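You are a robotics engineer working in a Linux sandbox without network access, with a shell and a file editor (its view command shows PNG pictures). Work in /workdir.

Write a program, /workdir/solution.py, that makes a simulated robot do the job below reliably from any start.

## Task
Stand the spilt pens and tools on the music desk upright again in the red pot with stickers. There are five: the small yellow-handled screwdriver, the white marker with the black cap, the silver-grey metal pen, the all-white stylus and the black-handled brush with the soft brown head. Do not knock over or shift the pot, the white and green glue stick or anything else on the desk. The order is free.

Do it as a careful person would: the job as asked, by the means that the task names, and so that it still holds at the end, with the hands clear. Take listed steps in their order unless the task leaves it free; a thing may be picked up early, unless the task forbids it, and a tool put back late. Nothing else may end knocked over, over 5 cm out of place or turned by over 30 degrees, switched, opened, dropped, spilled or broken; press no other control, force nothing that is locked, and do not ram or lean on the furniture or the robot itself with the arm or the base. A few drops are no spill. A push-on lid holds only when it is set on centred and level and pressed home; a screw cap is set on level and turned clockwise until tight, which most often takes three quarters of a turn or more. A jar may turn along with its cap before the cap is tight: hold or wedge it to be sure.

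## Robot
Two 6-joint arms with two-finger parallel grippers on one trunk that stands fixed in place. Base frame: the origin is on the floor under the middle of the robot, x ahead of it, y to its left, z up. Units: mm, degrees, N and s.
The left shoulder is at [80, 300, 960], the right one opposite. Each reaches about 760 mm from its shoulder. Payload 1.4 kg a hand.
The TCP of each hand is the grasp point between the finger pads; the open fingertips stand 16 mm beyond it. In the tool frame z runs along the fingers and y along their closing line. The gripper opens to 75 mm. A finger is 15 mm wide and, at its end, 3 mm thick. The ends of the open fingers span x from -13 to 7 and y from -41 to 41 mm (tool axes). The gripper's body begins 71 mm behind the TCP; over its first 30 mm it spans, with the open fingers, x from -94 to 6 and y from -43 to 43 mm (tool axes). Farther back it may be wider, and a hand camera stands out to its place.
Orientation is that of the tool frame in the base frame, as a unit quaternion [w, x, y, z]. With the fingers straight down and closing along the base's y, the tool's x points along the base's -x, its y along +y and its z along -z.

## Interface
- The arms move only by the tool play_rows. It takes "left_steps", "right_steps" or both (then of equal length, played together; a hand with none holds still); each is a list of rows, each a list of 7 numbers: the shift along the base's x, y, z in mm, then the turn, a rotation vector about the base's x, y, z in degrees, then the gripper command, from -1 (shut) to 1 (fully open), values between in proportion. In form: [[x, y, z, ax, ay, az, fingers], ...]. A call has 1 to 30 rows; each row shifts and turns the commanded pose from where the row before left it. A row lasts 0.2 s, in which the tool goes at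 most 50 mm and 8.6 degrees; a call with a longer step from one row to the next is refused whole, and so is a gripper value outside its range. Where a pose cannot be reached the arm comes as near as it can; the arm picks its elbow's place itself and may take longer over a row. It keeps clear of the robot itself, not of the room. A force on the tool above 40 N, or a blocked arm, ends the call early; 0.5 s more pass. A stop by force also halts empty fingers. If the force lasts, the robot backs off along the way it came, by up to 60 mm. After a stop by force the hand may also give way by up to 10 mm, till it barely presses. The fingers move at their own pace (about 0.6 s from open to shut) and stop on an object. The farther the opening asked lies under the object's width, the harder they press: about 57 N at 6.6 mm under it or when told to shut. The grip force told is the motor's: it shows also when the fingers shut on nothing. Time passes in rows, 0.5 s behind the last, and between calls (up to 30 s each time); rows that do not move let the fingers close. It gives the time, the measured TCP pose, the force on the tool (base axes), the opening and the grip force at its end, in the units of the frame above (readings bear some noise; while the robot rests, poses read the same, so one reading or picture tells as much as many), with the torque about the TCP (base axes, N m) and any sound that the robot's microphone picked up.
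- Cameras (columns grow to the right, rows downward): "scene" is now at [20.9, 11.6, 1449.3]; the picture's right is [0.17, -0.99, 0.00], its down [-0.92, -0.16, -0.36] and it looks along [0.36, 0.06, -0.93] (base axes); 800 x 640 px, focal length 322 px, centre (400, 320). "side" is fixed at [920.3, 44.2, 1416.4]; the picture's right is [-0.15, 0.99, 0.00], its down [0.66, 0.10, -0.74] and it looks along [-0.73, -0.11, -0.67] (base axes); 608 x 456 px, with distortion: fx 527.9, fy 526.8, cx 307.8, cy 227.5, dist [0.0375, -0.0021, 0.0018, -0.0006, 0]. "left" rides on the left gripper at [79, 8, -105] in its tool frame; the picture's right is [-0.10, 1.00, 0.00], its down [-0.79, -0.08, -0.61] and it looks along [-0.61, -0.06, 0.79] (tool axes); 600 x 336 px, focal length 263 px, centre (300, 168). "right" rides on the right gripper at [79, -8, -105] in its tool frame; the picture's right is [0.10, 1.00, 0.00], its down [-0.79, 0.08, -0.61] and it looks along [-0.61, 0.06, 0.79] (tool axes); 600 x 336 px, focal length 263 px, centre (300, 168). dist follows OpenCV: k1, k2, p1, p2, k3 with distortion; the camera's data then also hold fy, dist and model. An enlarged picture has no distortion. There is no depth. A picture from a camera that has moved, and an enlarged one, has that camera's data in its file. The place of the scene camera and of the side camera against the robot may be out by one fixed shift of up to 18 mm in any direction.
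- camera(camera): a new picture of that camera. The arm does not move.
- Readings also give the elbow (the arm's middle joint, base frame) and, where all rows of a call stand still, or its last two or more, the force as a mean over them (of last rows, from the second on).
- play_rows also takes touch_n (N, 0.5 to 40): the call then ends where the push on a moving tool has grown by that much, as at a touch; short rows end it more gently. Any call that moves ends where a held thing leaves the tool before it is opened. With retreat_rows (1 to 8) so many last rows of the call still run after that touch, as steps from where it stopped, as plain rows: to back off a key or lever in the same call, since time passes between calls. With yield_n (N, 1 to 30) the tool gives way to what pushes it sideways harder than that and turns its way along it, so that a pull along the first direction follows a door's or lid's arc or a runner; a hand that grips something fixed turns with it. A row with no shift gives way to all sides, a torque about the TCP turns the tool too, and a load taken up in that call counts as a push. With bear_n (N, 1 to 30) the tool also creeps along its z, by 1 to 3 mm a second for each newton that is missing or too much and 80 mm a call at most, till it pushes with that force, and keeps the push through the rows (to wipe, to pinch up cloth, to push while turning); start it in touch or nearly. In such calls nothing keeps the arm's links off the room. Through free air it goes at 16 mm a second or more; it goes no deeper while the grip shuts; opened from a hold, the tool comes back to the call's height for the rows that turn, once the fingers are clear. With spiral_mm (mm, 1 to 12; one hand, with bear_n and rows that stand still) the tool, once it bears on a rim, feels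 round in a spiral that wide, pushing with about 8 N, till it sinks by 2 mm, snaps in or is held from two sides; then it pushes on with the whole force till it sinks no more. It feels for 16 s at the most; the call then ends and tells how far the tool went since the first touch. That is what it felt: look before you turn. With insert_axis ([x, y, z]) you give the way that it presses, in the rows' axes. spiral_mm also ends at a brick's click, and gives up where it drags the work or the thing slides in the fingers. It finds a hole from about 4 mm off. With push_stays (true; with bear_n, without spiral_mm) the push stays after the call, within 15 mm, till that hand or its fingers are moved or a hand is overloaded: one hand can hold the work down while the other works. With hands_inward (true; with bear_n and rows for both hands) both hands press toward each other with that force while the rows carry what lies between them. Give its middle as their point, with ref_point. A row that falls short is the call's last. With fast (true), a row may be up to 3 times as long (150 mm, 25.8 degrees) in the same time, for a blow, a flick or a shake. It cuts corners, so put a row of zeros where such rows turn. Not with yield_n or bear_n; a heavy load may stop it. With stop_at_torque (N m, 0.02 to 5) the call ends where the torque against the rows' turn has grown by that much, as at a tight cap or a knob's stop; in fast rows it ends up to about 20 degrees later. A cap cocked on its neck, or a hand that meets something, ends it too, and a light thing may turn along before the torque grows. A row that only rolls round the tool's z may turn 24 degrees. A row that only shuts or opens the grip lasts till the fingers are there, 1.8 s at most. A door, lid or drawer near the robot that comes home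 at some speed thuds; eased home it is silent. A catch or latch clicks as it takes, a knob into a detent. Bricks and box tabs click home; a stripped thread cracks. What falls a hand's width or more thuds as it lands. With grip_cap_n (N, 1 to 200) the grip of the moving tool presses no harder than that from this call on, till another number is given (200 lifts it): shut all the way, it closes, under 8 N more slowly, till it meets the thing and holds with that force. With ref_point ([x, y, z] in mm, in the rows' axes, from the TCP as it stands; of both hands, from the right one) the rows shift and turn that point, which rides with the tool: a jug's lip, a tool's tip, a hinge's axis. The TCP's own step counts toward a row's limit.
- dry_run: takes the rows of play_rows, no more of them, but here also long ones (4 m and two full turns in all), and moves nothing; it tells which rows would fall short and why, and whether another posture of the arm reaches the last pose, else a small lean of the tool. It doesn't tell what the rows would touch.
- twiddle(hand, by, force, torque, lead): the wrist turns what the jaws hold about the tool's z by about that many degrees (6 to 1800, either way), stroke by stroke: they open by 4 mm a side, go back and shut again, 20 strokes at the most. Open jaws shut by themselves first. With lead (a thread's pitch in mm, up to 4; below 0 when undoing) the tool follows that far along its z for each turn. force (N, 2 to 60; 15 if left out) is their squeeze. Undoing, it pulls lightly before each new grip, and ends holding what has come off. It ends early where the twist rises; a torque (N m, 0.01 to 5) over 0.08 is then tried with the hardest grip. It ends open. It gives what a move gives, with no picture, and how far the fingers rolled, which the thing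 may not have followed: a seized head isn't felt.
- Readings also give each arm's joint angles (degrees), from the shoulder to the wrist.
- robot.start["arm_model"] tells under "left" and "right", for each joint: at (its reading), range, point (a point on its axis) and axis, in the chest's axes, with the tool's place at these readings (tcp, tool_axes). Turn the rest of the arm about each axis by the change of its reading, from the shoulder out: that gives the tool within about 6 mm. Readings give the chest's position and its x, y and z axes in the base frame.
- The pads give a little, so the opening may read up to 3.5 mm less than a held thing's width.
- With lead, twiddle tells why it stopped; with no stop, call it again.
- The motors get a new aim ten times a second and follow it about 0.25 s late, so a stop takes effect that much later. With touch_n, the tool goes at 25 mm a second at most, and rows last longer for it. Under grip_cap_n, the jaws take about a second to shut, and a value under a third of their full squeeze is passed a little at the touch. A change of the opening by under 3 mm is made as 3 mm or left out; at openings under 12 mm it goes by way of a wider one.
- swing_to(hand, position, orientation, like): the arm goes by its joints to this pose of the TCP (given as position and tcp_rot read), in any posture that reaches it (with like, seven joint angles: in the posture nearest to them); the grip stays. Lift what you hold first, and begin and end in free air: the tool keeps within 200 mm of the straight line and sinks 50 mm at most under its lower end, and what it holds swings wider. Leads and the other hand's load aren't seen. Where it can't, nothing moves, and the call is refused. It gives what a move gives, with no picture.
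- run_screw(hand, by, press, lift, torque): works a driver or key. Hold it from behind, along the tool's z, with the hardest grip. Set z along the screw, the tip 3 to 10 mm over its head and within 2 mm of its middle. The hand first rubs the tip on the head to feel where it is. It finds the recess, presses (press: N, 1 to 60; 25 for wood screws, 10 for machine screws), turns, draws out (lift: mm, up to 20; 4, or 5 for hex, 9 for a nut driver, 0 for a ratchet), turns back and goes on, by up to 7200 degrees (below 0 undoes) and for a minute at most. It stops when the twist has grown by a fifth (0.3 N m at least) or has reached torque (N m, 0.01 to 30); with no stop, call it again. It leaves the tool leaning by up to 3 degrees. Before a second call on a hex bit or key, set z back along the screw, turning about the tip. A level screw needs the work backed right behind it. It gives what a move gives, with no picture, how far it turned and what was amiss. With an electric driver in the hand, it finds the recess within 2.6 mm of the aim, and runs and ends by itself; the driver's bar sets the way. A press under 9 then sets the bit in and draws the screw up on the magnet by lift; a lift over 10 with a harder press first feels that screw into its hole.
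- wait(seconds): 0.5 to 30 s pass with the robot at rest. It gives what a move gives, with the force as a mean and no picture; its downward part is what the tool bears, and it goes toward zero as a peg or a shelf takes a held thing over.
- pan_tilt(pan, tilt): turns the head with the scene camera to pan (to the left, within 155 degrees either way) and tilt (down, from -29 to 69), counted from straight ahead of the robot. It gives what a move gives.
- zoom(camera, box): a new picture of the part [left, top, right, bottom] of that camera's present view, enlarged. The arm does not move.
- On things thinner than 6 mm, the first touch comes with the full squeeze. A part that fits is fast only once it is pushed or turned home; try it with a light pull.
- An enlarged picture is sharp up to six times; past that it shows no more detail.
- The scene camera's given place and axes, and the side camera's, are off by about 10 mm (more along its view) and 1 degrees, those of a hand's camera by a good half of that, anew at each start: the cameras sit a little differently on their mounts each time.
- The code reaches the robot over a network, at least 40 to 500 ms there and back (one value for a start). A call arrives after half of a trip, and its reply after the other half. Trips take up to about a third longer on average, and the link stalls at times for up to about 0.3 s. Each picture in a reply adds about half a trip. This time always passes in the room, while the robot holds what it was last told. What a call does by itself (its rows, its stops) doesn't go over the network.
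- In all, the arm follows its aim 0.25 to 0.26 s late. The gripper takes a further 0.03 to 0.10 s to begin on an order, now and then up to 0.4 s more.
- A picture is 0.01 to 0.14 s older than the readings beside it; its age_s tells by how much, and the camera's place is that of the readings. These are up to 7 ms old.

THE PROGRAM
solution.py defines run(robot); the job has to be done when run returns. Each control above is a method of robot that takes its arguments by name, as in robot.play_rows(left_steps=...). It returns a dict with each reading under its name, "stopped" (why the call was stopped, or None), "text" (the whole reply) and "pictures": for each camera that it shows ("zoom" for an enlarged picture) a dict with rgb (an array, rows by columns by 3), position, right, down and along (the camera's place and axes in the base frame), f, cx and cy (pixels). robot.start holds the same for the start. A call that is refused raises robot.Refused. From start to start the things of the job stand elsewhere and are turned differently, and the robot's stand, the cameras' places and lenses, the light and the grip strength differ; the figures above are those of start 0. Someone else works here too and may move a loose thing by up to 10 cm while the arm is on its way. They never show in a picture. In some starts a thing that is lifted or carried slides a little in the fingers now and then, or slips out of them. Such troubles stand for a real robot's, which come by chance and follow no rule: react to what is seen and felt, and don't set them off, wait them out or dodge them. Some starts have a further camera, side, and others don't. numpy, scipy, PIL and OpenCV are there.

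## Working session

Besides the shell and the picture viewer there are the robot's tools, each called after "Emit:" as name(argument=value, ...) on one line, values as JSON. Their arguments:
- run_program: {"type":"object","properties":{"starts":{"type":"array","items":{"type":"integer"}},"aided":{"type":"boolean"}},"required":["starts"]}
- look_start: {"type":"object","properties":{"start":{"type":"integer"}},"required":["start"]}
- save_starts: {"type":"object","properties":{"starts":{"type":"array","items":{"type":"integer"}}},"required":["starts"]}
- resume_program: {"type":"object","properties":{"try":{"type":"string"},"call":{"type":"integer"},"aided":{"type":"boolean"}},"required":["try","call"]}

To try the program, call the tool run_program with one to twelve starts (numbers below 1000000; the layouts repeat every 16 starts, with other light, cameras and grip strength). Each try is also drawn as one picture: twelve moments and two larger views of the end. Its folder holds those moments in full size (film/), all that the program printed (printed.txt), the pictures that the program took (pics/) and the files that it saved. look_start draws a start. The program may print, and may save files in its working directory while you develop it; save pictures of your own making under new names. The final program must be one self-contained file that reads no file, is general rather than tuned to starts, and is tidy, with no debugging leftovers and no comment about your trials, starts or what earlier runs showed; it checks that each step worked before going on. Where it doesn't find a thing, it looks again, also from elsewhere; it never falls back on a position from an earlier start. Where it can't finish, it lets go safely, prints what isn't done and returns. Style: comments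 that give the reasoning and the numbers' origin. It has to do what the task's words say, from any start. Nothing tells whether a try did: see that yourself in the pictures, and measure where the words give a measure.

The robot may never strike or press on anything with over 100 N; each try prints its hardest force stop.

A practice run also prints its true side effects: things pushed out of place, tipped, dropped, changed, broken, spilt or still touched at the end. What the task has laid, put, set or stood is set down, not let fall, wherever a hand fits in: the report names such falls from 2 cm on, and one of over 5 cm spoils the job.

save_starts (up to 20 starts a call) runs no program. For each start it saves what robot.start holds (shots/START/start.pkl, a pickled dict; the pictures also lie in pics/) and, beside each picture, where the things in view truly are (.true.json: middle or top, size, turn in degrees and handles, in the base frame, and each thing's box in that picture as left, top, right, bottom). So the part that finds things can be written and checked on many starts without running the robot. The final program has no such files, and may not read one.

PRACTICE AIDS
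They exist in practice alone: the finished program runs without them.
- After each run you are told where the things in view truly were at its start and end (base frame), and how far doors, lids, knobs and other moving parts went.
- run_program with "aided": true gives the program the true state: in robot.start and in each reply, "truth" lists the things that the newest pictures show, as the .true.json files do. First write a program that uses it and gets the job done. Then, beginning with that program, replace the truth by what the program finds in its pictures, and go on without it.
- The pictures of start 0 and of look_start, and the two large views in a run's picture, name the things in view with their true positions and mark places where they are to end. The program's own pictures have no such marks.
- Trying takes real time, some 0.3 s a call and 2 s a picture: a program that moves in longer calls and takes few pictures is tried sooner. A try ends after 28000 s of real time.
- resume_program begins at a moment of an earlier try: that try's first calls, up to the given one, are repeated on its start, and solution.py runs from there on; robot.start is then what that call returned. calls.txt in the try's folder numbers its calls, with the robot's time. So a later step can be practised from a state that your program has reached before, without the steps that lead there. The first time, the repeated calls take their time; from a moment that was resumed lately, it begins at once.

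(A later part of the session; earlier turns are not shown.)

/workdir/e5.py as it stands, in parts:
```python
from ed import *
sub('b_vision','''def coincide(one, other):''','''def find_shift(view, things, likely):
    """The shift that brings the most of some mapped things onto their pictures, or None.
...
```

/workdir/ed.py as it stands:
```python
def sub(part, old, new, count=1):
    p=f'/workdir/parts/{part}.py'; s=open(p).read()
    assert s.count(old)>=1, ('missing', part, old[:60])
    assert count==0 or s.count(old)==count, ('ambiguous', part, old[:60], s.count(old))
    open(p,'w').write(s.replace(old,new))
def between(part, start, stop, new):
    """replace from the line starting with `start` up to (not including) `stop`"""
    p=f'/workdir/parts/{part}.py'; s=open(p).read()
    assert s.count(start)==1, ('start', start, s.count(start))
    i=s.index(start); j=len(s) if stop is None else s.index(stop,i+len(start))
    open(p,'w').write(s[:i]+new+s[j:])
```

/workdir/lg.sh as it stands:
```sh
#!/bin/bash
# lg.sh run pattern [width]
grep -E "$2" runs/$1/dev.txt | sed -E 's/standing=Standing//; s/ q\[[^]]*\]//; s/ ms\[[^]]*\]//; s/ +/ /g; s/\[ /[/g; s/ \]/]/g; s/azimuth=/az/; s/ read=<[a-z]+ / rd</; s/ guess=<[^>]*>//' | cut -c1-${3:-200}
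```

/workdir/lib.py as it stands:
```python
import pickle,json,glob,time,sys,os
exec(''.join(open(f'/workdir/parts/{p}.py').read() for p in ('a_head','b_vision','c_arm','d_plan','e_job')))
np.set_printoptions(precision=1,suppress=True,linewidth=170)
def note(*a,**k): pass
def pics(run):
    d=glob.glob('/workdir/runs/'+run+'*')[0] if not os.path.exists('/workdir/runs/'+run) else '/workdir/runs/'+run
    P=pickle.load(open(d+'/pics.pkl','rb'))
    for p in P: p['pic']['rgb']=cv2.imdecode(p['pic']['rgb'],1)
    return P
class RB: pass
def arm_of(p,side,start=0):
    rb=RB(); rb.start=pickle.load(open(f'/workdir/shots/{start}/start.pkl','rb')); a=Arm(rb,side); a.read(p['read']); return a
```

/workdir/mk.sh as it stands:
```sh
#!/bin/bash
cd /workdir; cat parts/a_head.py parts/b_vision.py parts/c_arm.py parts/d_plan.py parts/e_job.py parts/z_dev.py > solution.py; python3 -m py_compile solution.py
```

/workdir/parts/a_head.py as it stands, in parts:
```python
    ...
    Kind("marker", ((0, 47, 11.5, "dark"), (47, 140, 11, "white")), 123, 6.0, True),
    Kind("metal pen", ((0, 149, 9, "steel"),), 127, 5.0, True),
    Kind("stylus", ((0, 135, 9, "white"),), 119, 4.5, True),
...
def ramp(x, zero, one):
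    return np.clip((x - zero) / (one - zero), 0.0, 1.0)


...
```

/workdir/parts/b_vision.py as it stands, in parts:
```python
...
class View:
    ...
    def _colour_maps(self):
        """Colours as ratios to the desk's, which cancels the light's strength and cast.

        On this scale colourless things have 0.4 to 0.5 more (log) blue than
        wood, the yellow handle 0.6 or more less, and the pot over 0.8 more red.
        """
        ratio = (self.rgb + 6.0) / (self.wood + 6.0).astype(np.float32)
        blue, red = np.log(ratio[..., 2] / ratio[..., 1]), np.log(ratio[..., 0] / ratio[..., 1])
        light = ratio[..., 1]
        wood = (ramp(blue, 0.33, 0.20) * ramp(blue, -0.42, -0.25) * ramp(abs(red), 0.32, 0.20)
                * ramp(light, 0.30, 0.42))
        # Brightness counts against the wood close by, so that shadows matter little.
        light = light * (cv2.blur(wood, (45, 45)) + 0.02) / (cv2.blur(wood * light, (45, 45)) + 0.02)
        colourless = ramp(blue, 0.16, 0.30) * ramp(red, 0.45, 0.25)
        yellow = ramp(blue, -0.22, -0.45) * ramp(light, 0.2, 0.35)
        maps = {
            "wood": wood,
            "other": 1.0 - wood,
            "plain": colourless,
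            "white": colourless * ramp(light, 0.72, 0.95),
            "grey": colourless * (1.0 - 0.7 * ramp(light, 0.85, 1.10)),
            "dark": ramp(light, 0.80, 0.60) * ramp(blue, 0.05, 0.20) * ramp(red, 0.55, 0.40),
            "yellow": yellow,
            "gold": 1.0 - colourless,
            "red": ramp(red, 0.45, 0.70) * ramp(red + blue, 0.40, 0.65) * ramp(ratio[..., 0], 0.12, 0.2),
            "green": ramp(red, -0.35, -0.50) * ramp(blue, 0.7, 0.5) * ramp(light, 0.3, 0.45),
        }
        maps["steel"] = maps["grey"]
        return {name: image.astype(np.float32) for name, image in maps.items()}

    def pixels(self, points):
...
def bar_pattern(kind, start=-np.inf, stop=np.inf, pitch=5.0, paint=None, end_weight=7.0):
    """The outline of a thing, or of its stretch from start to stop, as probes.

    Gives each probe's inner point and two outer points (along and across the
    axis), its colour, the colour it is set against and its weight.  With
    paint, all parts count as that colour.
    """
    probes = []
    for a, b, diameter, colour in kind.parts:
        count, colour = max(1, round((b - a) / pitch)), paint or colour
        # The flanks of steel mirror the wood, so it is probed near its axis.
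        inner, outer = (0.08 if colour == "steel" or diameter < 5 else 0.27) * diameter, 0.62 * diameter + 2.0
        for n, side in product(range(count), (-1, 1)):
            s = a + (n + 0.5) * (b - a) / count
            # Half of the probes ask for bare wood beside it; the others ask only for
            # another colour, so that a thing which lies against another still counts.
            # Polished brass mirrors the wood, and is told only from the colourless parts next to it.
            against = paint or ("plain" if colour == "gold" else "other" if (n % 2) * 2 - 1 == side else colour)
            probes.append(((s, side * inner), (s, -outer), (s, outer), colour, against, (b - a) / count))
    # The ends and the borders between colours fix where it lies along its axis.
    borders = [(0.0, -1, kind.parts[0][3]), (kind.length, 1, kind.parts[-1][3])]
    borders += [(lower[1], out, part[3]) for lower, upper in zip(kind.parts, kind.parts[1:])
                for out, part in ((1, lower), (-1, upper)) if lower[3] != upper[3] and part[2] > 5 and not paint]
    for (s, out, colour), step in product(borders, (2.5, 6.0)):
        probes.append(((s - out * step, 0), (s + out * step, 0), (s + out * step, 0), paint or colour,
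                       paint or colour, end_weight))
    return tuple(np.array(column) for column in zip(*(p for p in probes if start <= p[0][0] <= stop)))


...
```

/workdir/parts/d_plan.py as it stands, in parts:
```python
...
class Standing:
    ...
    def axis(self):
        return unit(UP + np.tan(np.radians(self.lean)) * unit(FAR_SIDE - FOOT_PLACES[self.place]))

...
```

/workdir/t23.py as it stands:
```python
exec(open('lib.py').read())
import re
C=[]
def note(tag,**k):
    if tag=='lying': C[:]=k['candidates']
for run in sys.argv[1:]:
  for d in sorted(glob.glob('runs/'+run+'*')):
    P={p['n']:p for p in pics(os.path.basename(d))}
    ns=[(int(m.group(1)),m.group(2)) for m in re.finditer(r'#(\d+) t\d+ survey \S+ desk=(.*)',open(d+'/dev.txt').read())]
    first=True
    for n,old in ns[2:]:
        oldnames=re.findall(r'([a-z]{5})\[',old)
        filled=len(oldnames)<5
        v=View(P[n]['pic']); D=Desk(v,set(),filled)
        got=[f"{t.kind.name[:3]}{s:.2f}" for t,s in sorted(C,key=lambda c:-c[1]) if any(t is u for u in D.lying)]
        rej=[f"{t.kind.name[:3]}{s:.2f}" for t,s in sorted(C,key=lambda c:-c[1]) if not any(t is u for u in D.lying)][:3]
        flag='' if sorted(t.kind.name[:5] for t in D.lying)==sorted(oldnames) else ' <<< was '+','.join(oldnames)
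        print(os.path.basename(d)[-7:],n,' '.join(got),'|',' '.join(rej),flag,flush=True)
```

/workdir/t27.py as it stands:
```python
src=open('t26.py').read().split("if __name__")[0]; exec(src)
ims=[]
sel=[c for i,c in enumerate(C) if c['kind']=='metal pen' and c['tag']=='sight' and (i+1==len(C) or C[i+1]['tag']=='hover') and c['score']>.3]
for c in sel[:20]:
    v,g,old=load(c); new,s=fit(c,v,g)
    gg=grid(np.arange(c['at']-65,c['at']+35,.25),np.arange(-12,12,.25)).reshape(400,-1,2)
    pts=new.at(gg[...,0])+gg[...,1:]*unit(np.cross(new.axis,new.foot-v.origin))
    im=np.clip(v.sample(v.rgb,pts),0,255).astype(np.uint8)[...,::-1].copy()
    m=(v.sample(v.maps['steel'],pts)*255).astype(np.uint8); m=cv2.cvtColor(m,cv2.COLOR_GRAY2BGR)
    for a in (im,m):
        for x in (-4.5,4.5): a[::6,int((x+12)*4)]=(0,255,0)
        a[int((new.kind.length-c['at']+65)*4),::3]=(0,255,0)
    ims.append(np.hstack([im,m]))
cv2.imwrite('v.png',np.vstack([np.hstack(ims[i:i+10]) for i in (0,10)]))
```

View /workdir/v.png

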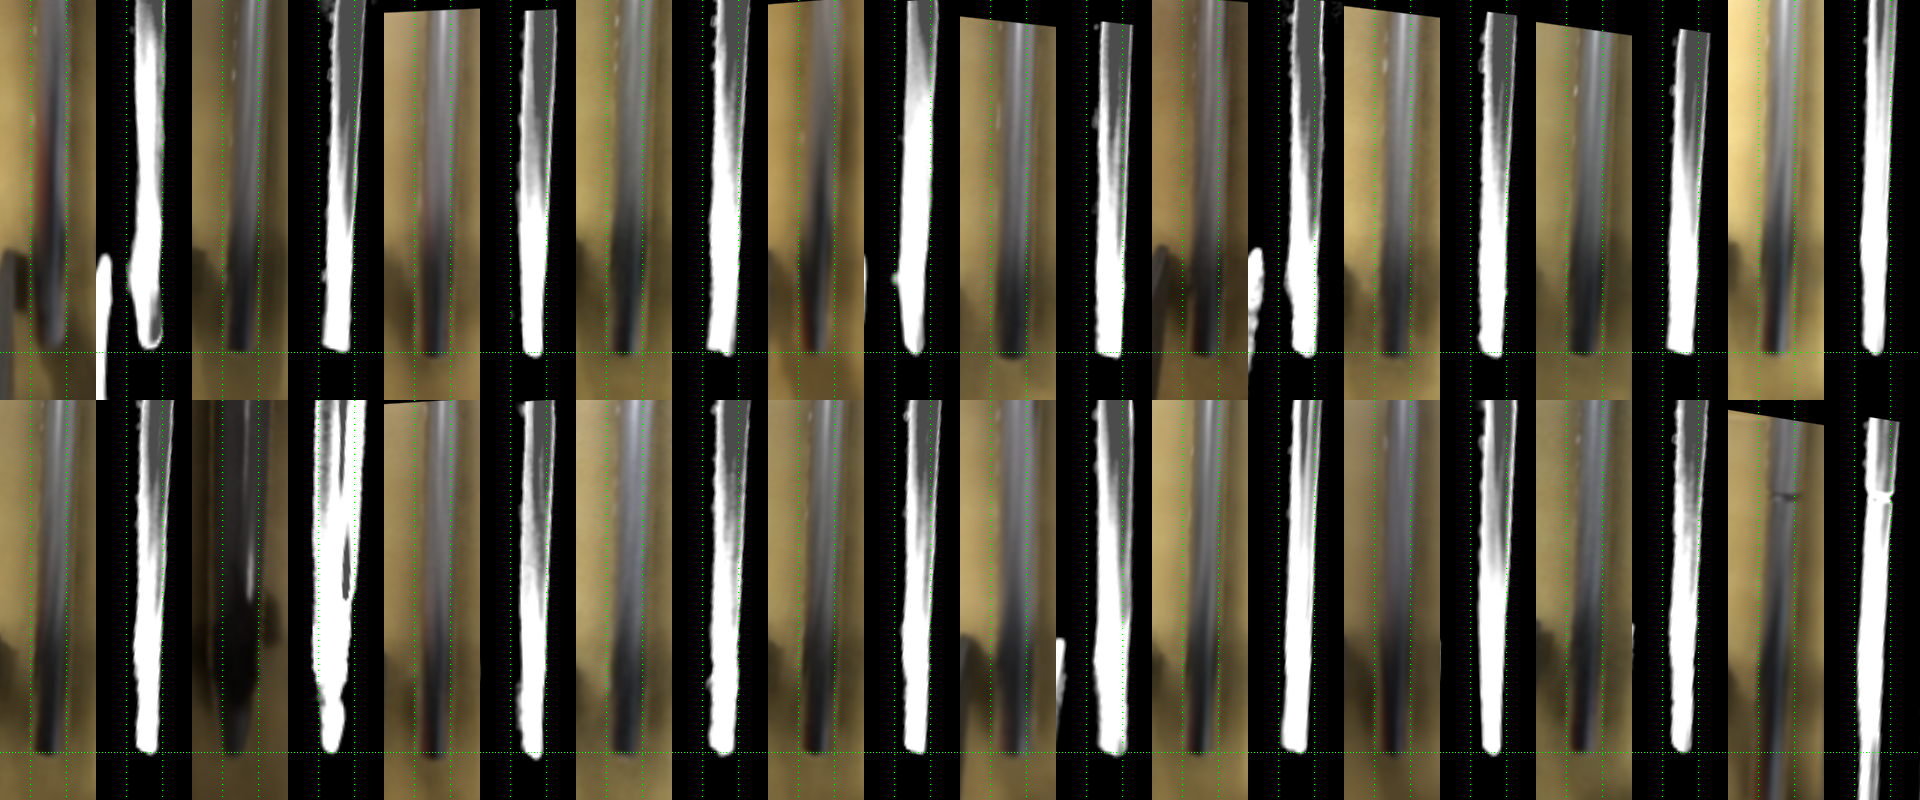

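```bash
cd /workdir && python3 - <<'EOF'
from ed import *
sub('b_vision','''        maps["steel"] = maps["grey"]
''','')
sub('a_head','''((0, 149, 9, "steel"),)''','''((0, 149, 9, "grey"),)''')
sub('b_vision','''        # The flanks of steel mirror the wood, so it is probed near its axis.
        inner, outer = (0.08 if colour == "steel" or diameter < 5 else 0.27) * diameter, 0.62 * diameter + 2.0
''','''        # The flanks of glossy grey mirror the wood, so it is probed near its axis.
        inner, outer = (0.12 if colour == "grey" or diameter < 5 else 0.27) * diameter, 0.62 * diameter + 2.0
''')
sub('b_vision','''        yellow = ramp(blue, -0.22, -0.45) * ramp(light, 0.2, 0.35)
''','''        tone = cv2.blur(colourless * light, (21, 21)) / (cv2.blur(colourless, (21, 21)) + 0.001)   # without highlights
''')
sub('b_vision','''"grey": colourless * (1.0 - 0.7 * ramp(light, 0.85, 1.10)),''','''"grey": colourless * (1.0 - 0.7 * ramp(tone, 0.90, 1.20)),''')
sub('b_vision','''"yellow": yellow,''','''"yellow": ramp(blue, -0.22, -0.45) * ramp(light, 0.2, 0.35),''')
EOF
sed -i "s/maps\['steel'\]/maps['grey']/" t27.py; python3 t26.py 7; cp v.png v1.png; python3 t27.py; python3 -c "
import cv2,numpy as np
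a=cv2.imread('v1.png');b=cv2.imread('v.png'); b=cv2.resize(b,(a.shape[1],int(b.shape[0]*a.shape[1]/b.shape[1]))); cv2.imwrite('v.png',np.vstack([a[:520],b]))"
```

```text
screwdriver 115 along [-2.8 -0.2 -0.   0.2  1.8] side [-2.6 -0.4 -0.   0.2  0.4] score*100 [47.  64.1 96.1] [48.  63.7 96. ]
marker 100 along [-0.7 -0.1 -0.   0.   0.9] side [-0.2 -0.1 -0.   0.1  0.3] score*100 [ 76.1  86.4 100. ] [ 76.  86. 100.]
metal pen 93 along [-6.9 -2.6 -1.3  3.8 24.3] side [-2.2 -0.5  0.1  0.6  3.3] score*100 [67.1 83.8 93.5] [63.  74.6 86. ]
stylus 94 along [-0.3 -0.1  0.   0.1  0.1] side [-0.1 -0.1  0.   0.1  0.2] score*100 [ 83.7  95.  100. ] [ 84.  95. 100.]
brush 161 along [-11.2  -1.4  -0.    0.9  10.8] side [-8.5 -4.1  0.1  3.8  9. ] score*100 [50.7 63.9 85.8] [49. 59. 82.]
```

View /workdir/v.png

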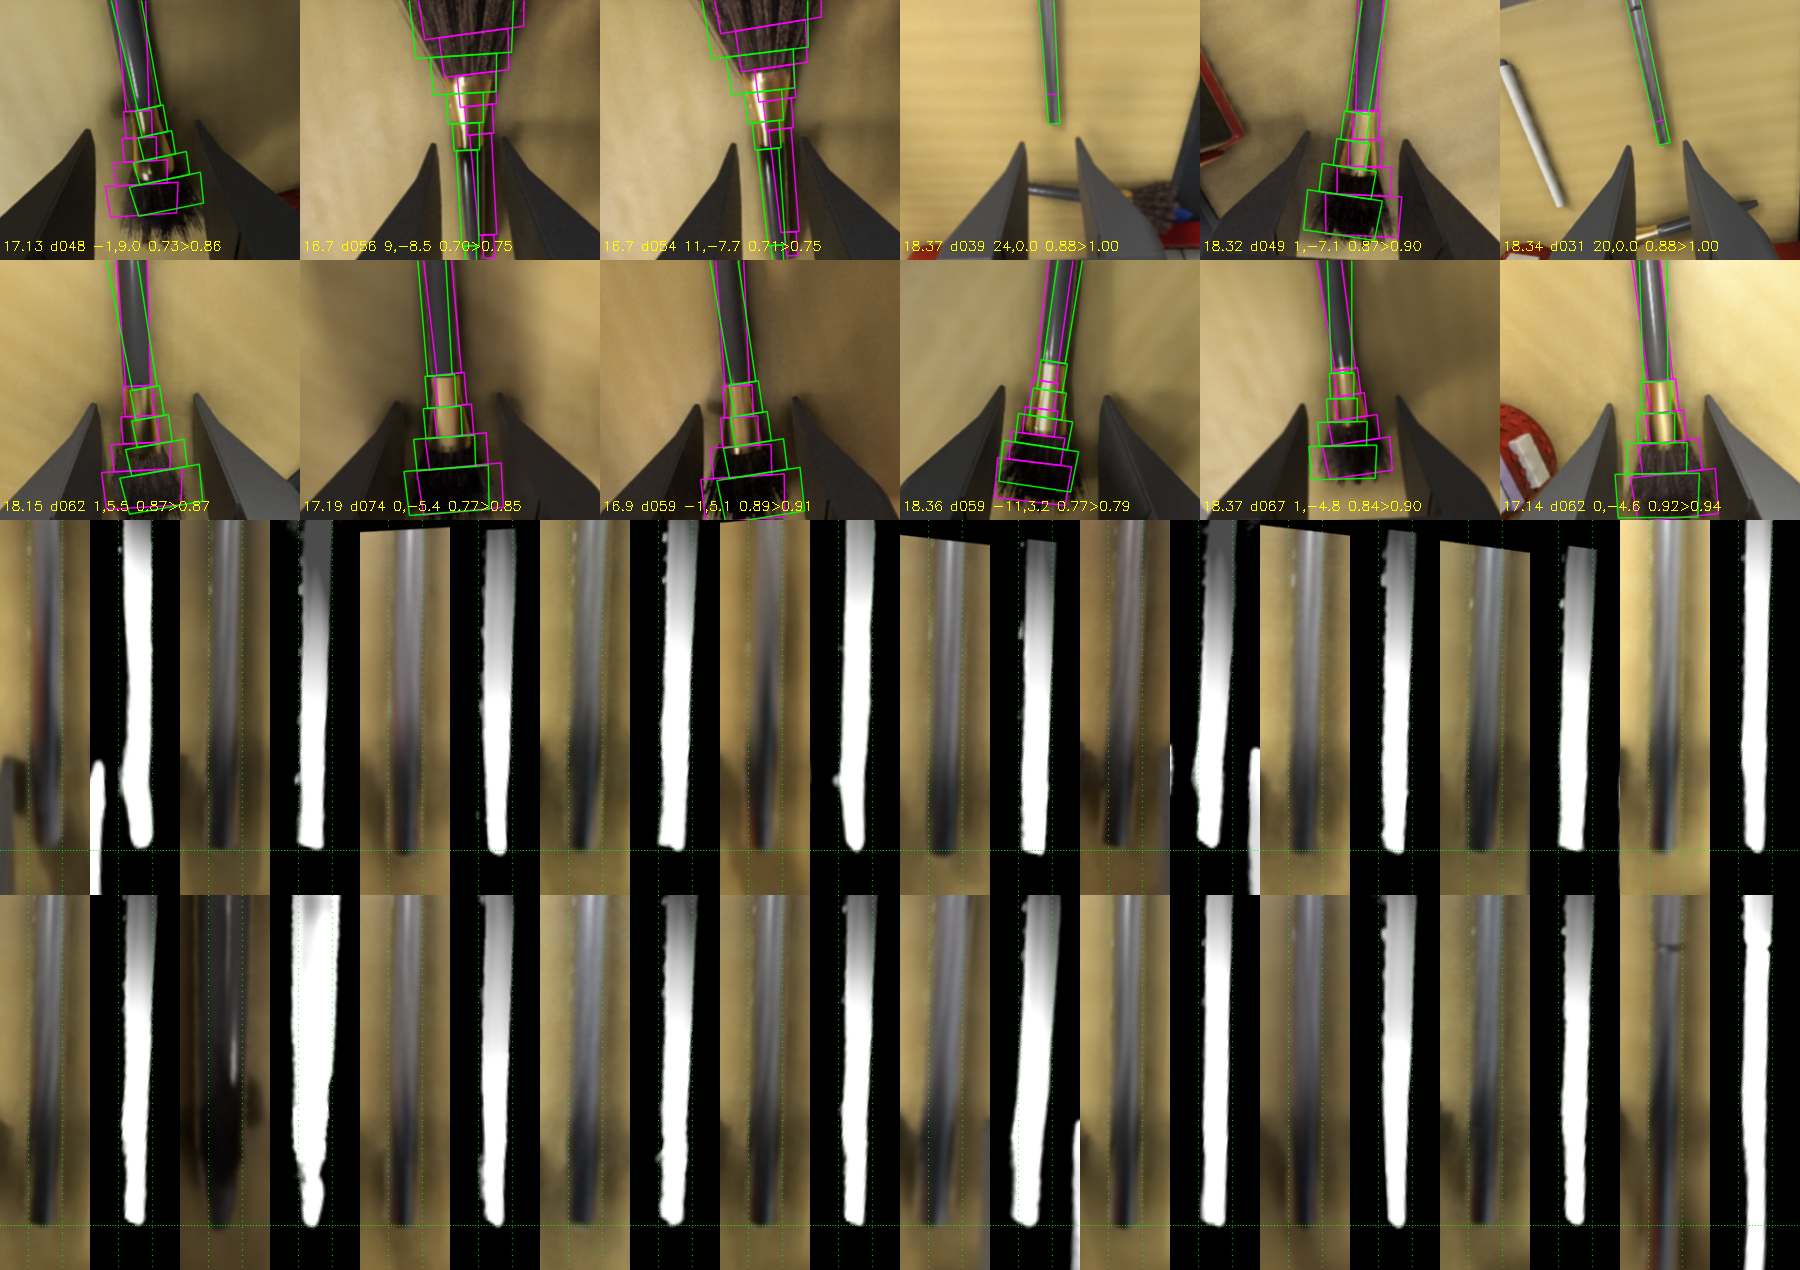

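```bash
cd /workdir && python3 - <<'EOF'
from ed import *
sub('b_vision','''        return {name: image.astype(np.float32) for name, image in maps.items()}
''','''        maps["steel"] = maps["grey"]
        return {name: image.astype(np.float32) for name, image in maps.items()}
''')
sub('a_head','''((0, 149, 9, "grey"),)''','''((0, 149, 9, "steel"),)''')
sub('b_vision','''        # The flanks of glossy grey mirror the wood, so it is probed near its axis.
        inner, outer = (0.12 if colour == "grey" or diameter < 5 else 0.27) * diameter, 0.62 * diameter + 2.0
''','''        # The flanks of steel mirror the wood, so it is probed near its axis.
        inner, outer = (0.12 if colour == "steel" or diameter < 5 else 0.27) * diameter, 0.62 * diameter + 2.0
''')
EOF
python3 t26.py 7; (python3 t23.py 018_start3 > t23a.txt &  python3 t23.py 018_start15 018_start40 018_start97 017_start15 > t23b.txt; wait); cat t23a.txt t23b.txt | awk 'NR%4==1 || /<<</'
```

```text
screwdriver 115 along [-2.8 -0.2 -0.   0.2  1.8] side [-2.6 -0.4 -0.   0.2  0.4] score*100 [47.  64.1 96.1] [48.  63.7 96. ]
marker 100 along [-0.7 -0.1 -0.   0.   0.9] side [-0.2 -0.1 -0.   0.1  0.3] score*100 [ 76.1  86.4 100. ] [ 76.  86. 100.]
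metal pen 93 along [-6.9 -2.6 -1.3  3.8 24.3] side [-2.2 -0.5  0.1  0.6  3.3] score*100 [67.1 83.8 93.5] [63.  74.6 86. ]
stylus 94 along [-0.3 -0.1  0.   0.1  0.1] side [-0.1 -0.1  0.   0.1  0.2] score*100 [ 83.7  95.  100. ] [ 84.  95. 100.]
brush 161 along [-10.5  -0.7  -0.    0.3   2.3] side [-4.4 -0.5 -0.   0.4  8.8] score*100 [48.6 59.5 82.6] [49. 59. 82.]
start32 15 mar1.00 sty0.91 bru0.87 scr0.86 met0.80 | sty0.90 met0.80 sty0.68 
start32 194 bru0.88 | met0.30 met0.30 bru0.28 
start34 71 mar1.00 sty0.99 bru0.88 met0.87 | sty0.98 met0.87 bru0.66 
start34 272 bru0.87 | bru0.66 met0.36 met0.35 
start35 60 sty0.93 scr0.89 met0.87 bru0.82 | sty0.93 met0.87 scr0.73 
start35 195 scr0.89 bru0.81 | scr0.73 bru0.57 met0.38 
start35 318  | met0.35 bru0.17 bru0.11 
start36 127 mar0.96 bru0.86 met0.85 | met0.85 sty0.74 sty0.74 
start36 286  | bru0.12 bru0.10 bru-0.04 
start37 115 mar0.98 met0.87 bru0.73 | met0.87 sty0.70 sty0.70 
start37 317 bru0.90 | bru0.55 met0.37 met0.27 
start15 87 mar0.98 sty0.96 met0.84 bru0.80 | sty0.96 met0.84 sty0.72 
start15 245 bru0.82 | met0.39 met0.39 bru0.36 
start40 101 mar1.00 bru0.88 met0.80 | met0.80 sty0.68 bru0.54 
start40 255  | bru0.21 bru0.12 bru-0.03 
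start97 133 mar1.00 bru0.96 sty0.94 | sty0.94 met0.70 met0.57 
start15 15 mar0.98 sty0.95 scr0.85 met0.83 bru0.82 | sty0.95 met0.83 scr0.73 
start15 174 met0.86 bru0.74 | met0.86 bru0.46 mar0.45 
start15 220 bru0.66 | met0.57 met0.56 bru0.43  <<< was metal
```

View /workdir/v.png

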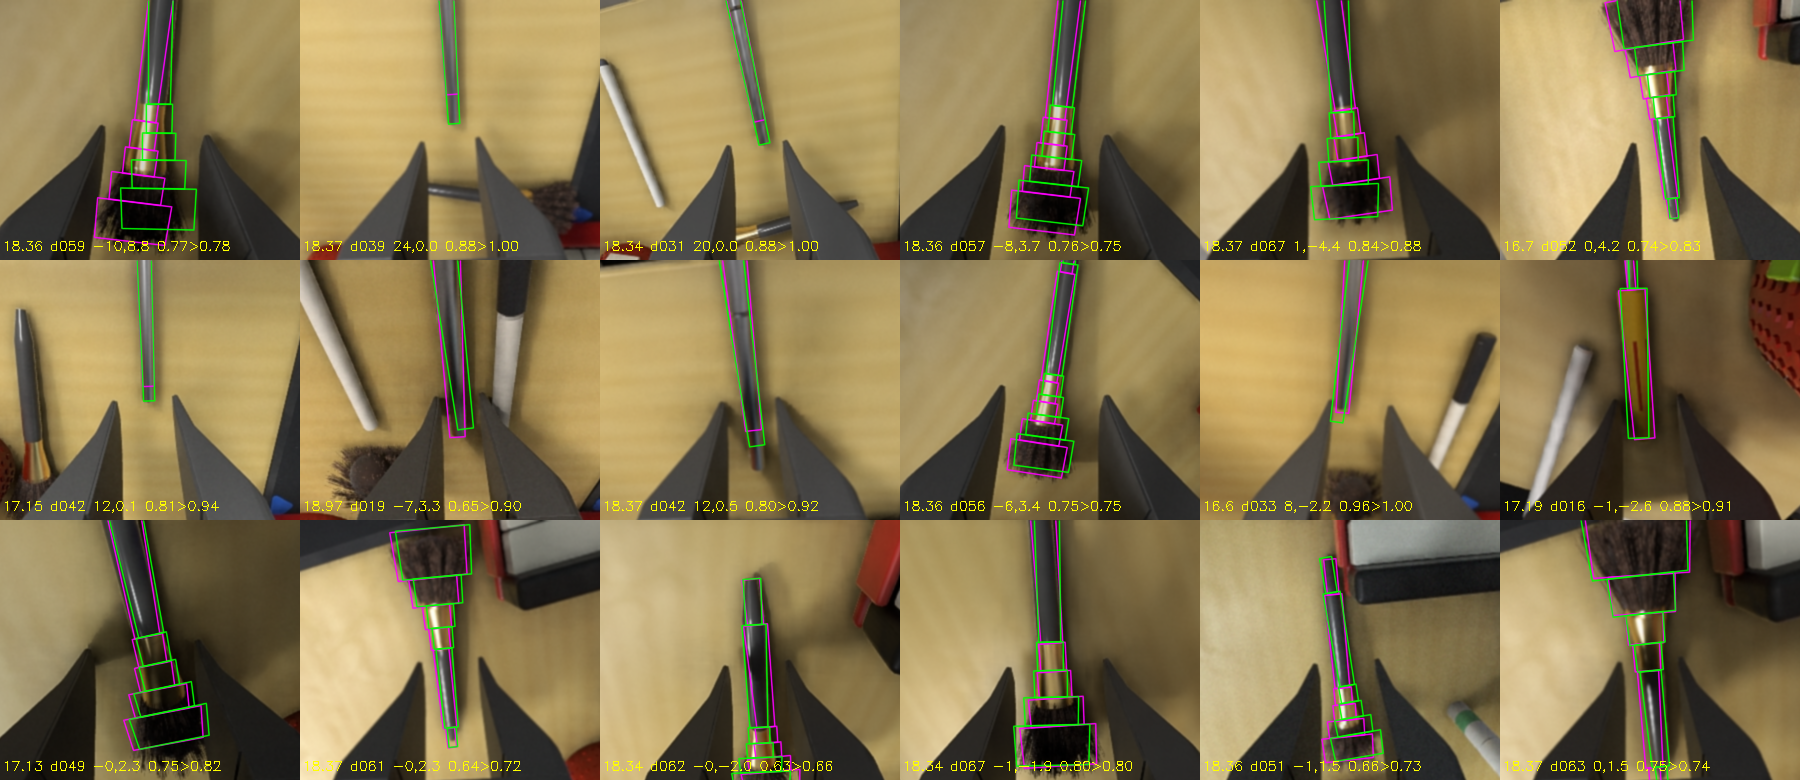

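```bash
cd /workdir && python3 - <<'EOF'
from ed import *
sub('b_vision','''        maps["steel"] = maps["grey"]
''','')
sub('b_vision','''            "grey": colourless * (1.0 - 0.7 * ramp(tone, 0.90, 1.20)),
''','''            "grey": colourless * (1.0 - 0.7 * ramp(light, 0.85, 1.10)),
            "steel": colourless * (1.0 - 0.7 * ramp(tone, 0.90, 1.20)),
''')
EOF
python3 t26.py 7; ./lg.sh 018_start35 "^#(18[5-9]|190) " 400 | grep -E "hover|setback"; grep -E "^#(188|190) " runs/018_start35/dev.txt | grep -o "q\[[^]]*\]"; python3 mont.py 018_start35 41 42 59 60 -w 640 -n 2
```

```text
screwdriver 115 along [-2.8 -0.2 -0.   0.2  1.8] side [-2.6 -0.4 -0.   0.2  0.4] score*100 [47.  64.1 96.1] [48.  63.7 96. ]
marker 100 along [-0.7 -0.1 -0.   0.   0.9] side [-0.2 -0.1 -0.   0.1  0.3] score*100 [ 76.1  86.4 100. ] [ 76.  86. 100.]
metal pen 93 along [-6.9 -2.6 -1.3  3.8 24.3] side [-2.2 -0.5  0.1  0.6  3.3] score*100 [67.1 83.8 93.5] [63.  74.6 86. ]
stylus 94 along [-0.3 -0.1  0.   0.1  0.1] side [-0.1 -0.1  0.   0.1  0.2] score*100 [ 83.7  95.  100. ] [ 84.  95. 100.]
brush 161 along [-1.2 -0.1 -0.   0.1  2.9] side [-1.9 -0.2 -0.   0.1  1.1] score*100 [48.5 59.4 82.2] [49. 59. 82.]
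#188 t287 hover d042 arm=r p[287.7 -115.4 836.2] gap68.5 thing=<screw foot[300.9 -116.2 756.] b-174.1 z0.00> score=1.00
#190 t289 setback trouble=the right arm stopped: it fell short arm=r p[267.5 -119. 824.5] gap68.5
q[ 53.  16. 123.  42. -10. -81.]
q[ 56.  13. 131.  37. -10. -84.]
```

View /workdir/v.png

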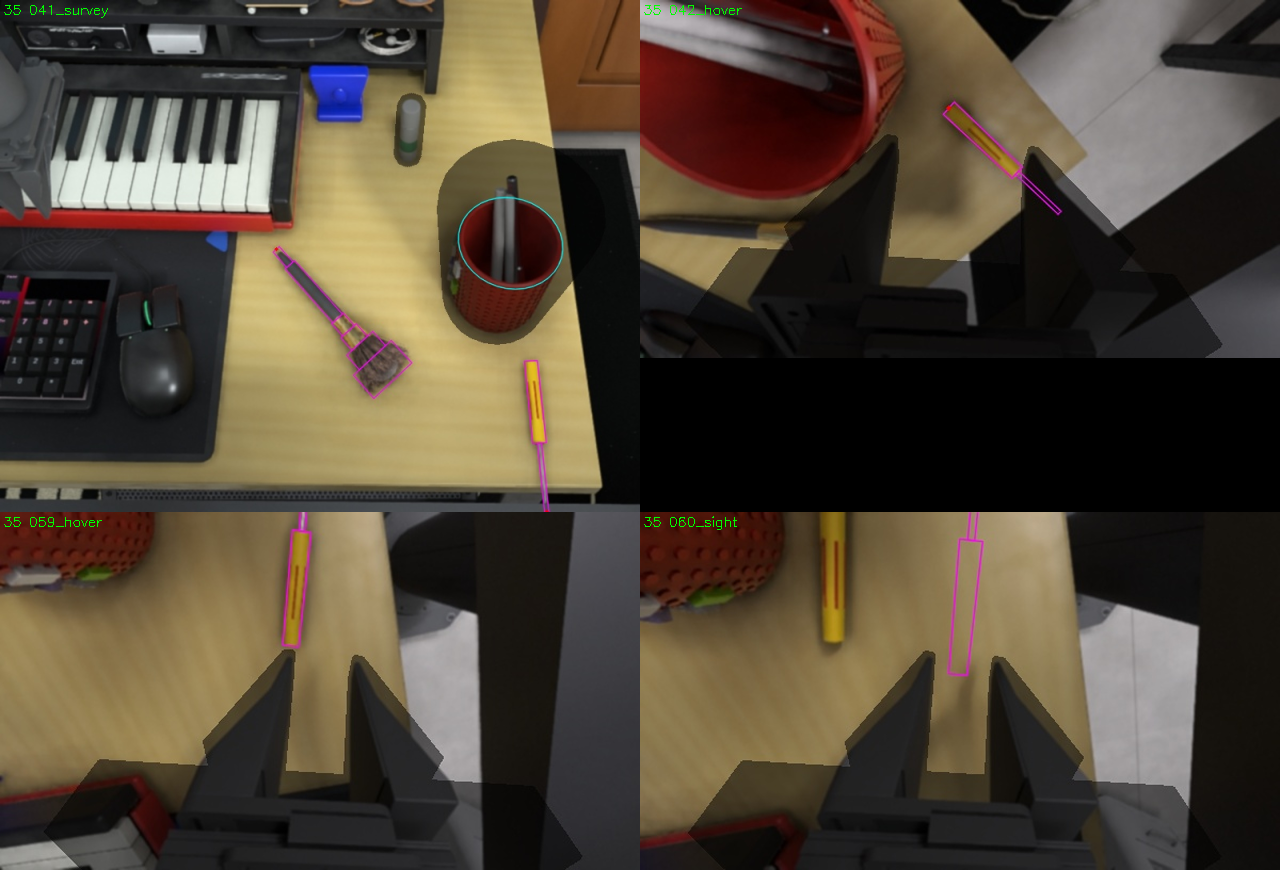

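```bash
cd /workdir && cat > solution.py <<'EOF'
def run(robot):
    print(robot.start["text"][:900])
    for step in ([0,0,-10],[0,0,-30],[0,0,-60],[10,0,-60],[20,0,-60],[30,0,-60]):
        r = robot.dry_run(right_steps=[step+[0,0,0,0.8]])
        print(step, r["text"][:400])
EOF
```

```text
(no output)
```

Emit:
resume_program(try="018_start35", call=190)

```text
start 35: the program ran to its end; ended at 289 s after 6 calls; force stops 0; side effects: none; picture: runs/019_start35/film.png
truly, at the start (base frame, mm): make-up brush middle [491.0, 29.0, 766.0], turned -169.0 degrees; pen pot middle [381.0, -112.0, 805.0], turned 158.0 degrees; small screwdriver middle [245.0, -140.0, 756.0], turned -90.0 degrees; fine marker middle [270.0, 60.0, 756.0], turned -90.0 degrees; steel pen middle [247.0, 35.0, 755.0], turned -90.0 degrees; stylus middle [243.0, -17.0, 754.0], turned -90.0 degrees; keypad slash key middle [352.0, 311.0, 777.0], slid to -0.0 (shut 0.0, open 4.0); keypad star key middle [352.0, 293.0, 777.0], slid to -0.0 (shut 0.0, open 4.0); keypad number-lock key middle [352.0, 330.0, 777.0], slid to -0.0 (shut 0.0, open 4.0); pause key middle [379.0, 354.0, 777.0], slid to -0.0 (shut 0.0, open 4.0); keypad minus key middle [352.0, 274.0, 777.0], slid to -0.0 (shut 0.0, open 4.0); keypad eight key middle [333.0, 312.0, 777.0], slid to -0.0 (shut 0.0, open 4.0); keypad nine key middle [333.0, 293.0, 777.0], slid to -0.0 (shut 0.0, open 4.0); page-up key middle [352.0, 354.0, 777.0], slid to -0.0 (shut 0.0, open 4.0); keypad seven key middle [333.0, 331.0, 777.0], slid to -0.0 (shut 0.0, open 4.0); scroll key middle [379.0, 373.0, 777.0], slid to -0.0 (shut 0.0, open 4.0)
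truly, at the end (base frame, mm): make-up brush middle [357.0, 48.0, 765.0], turned -138.0 degrees; pen pot middle [381.0, -112.0, 805.0], turned 158.0 degrees; small screwdriver middle [245.0, -140.0, 756.0], turned -90.0 degrees; fine marker middle [388.0, -107.0, 817.0], turned -145.0 degrees; steel pen middle [400.0, -125.0, 823.0], turned -56.0 degrees; stylus middle [389.0, -118.0, 817.0], turned -30.0 degrees; keypad slash key middle [352.0, 311.0, 777.0], slid to -0.0 (shut 0.0, open 4.0); keypad star key middle [352.0, 293.0, 777.0], slid to -0.0 (shut 0.0, open 4.0); keypad number-lock key middle [352.0, 330.0, 777.0], slid to -0.0 (shut 0.0, open 4.0); pause key middle [379.0, 354.0, 777.0], slid to -0.0 (shut 0.0, open 4.0); keypad minus key middle [352.0, 274.0, 777.0], slid to -0.0 (shut 0.0, open 4.0); keypad eight key middle [333.0, 312.0, 777.0], slid to -0.0 (shut 0.0, open 4.0); keypad nine key middle [333.0, 293.0, 777.0], slid to -0.0 (shut 0.0, open 4.0); page-up key middle [352.0, 354.0, 777.0], slid to -0.0 (shut 0.0, open 4.0); keypad seven key middle [333.0, 331.0, 777.0], slid to -0.0 (shut 0.0, open 4.0); scroll key middle [379.0, 373.0, 777.0], slid to -0.0 (shut 0.0, open 4.0)
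truly, parts that move: keypad slash key slides from 0 (shut) to 4 (open) mm: -0 at the start, -0 to -0 on the way, -0 at the end; keypad star key slides from 0 (shut) to 4 (open) mm: -0 at the start, -0 to -0 on the way, -0 at the end; keypad number-lock key slides from 0 (shut) to 4 (open) mm: -0 at the start, -0 to -0 on the way, -0 at the end; pause key slides from 0 (shut) to 4 (open) mm: -0 at the start, -0 to -0 on the way, -0 at the end; keypad minus key slides from 0 (shut) to 4 (open) mm: -0 at the start, -0 to -0 on the way, -0 at the end; keypad eight key slides from 0 (shut) to 4 (open) mm: -0 at the start, -0 to -0 on the way, -0 at the end; keypad nine key slides from 0 (shut) to 4 (open) mm: -0 at the start, -0 to -0 on the way, -0 at the end; page-up key slides from 0 (shut) to 4 (open) mm: -0 at the start, -0 to -0 on the way, -0 at the end
time_s: 288.8
left_position: [396.3, 304.1, 889.4]
left_tcp_rot: [0.004, -0.001, 1.0, 0.004]
left_wrist_force: [1.3, 0.1, 0.4]
left_wrist_torque: [-0.05, 0.01, -0.03]
left_finger_gap: 21.3
left_finger_force: 0.1
left_joint angles: [-0.4, 25.9, 0.0, 93.4, 60.3, 90.5, -0.3]
left_elbow: [195.0, 301.0, 1197.0]
right_position: [267.6, -118.9, 824.4]
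right_tcp_rot: [0.027, 0.937, -0.337, 0.083]
right_wrist_force: [0.8, 1.9, 0.0]
right_wrist_torque: [-0.01, 0.03, -0.02]
right_finger_gap: 68.5
right_finger_force: 0.2
right_joint angles: [56.2, 13.2, 0.0, 130.6, 36.9, 99.9, -84.1]
right_elbow: [105.1, -232.9, 1217.0]
right hand out of reach, approached as far as the arm can: row 1 (row 1: the arm would meet the robot's body; short by 14.0 mm and 1.0 degrees)
right joints allow a turn about the tool's z of: [0.0, -30.0]
chest position: [0.0, -0.0, 960.0]
chest axes: [[1.0, 0.0, 0.0], [0.0, 1.0, 0.
[0, 0, -10] right hand would fall short: row 1 (row 1: the arm would meet the robot's body; short by 10.0 mm and 0.0 degrees; no clear posture reaches the last pose from here; it does with the tool turned by [-11.0, 9.0, -3.0] degrees about the base axes)
[0, 0, -30] right hand would fall short: row 1 (row 1: the arm would meet the robot's body; short by 30.0 mm and 0.0 degrees; no clear posture reaches the last pose from here; it does with the tool turned by [-1.0, 15.0, -2.0] degrees about the base axes)
[0, 0, -60] right hand would fall short: row 1 (row 1: the arm would meet the robot's body; short by 60.0 mm and 0.0 degrees; no clear posture reaches the last pose from here; it does with the tool turned by [-1.0, 15.0, -2.0] degrees about the base axes)
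[10, 0, -60] right hand would fall short: row 1 (row 1: the arm would meet the robot's body; short by 61.0 mm and 0.0 degrees; no clear posture reaches the last pose from here; it does with the tool turned by [-11.0, 9.0, -3.0] degrees about the base axes)
[20, 0, -60] right hand would fall short: row 1 (row 1: the arm would meet the robot's body; short by 63.0 mm and 0.0 degrees; another posture of the arm reaches the last pose)
[30, 0, -60] right hand would fall short: row 1 (row 1: the arm would meet the robot's body; short by 67.0 mm and 0.0 degrees; another posture of the arm reaches the last pose)
```

```bash
cd /workdir && ./mk.sh
```

```text
(no output)
```

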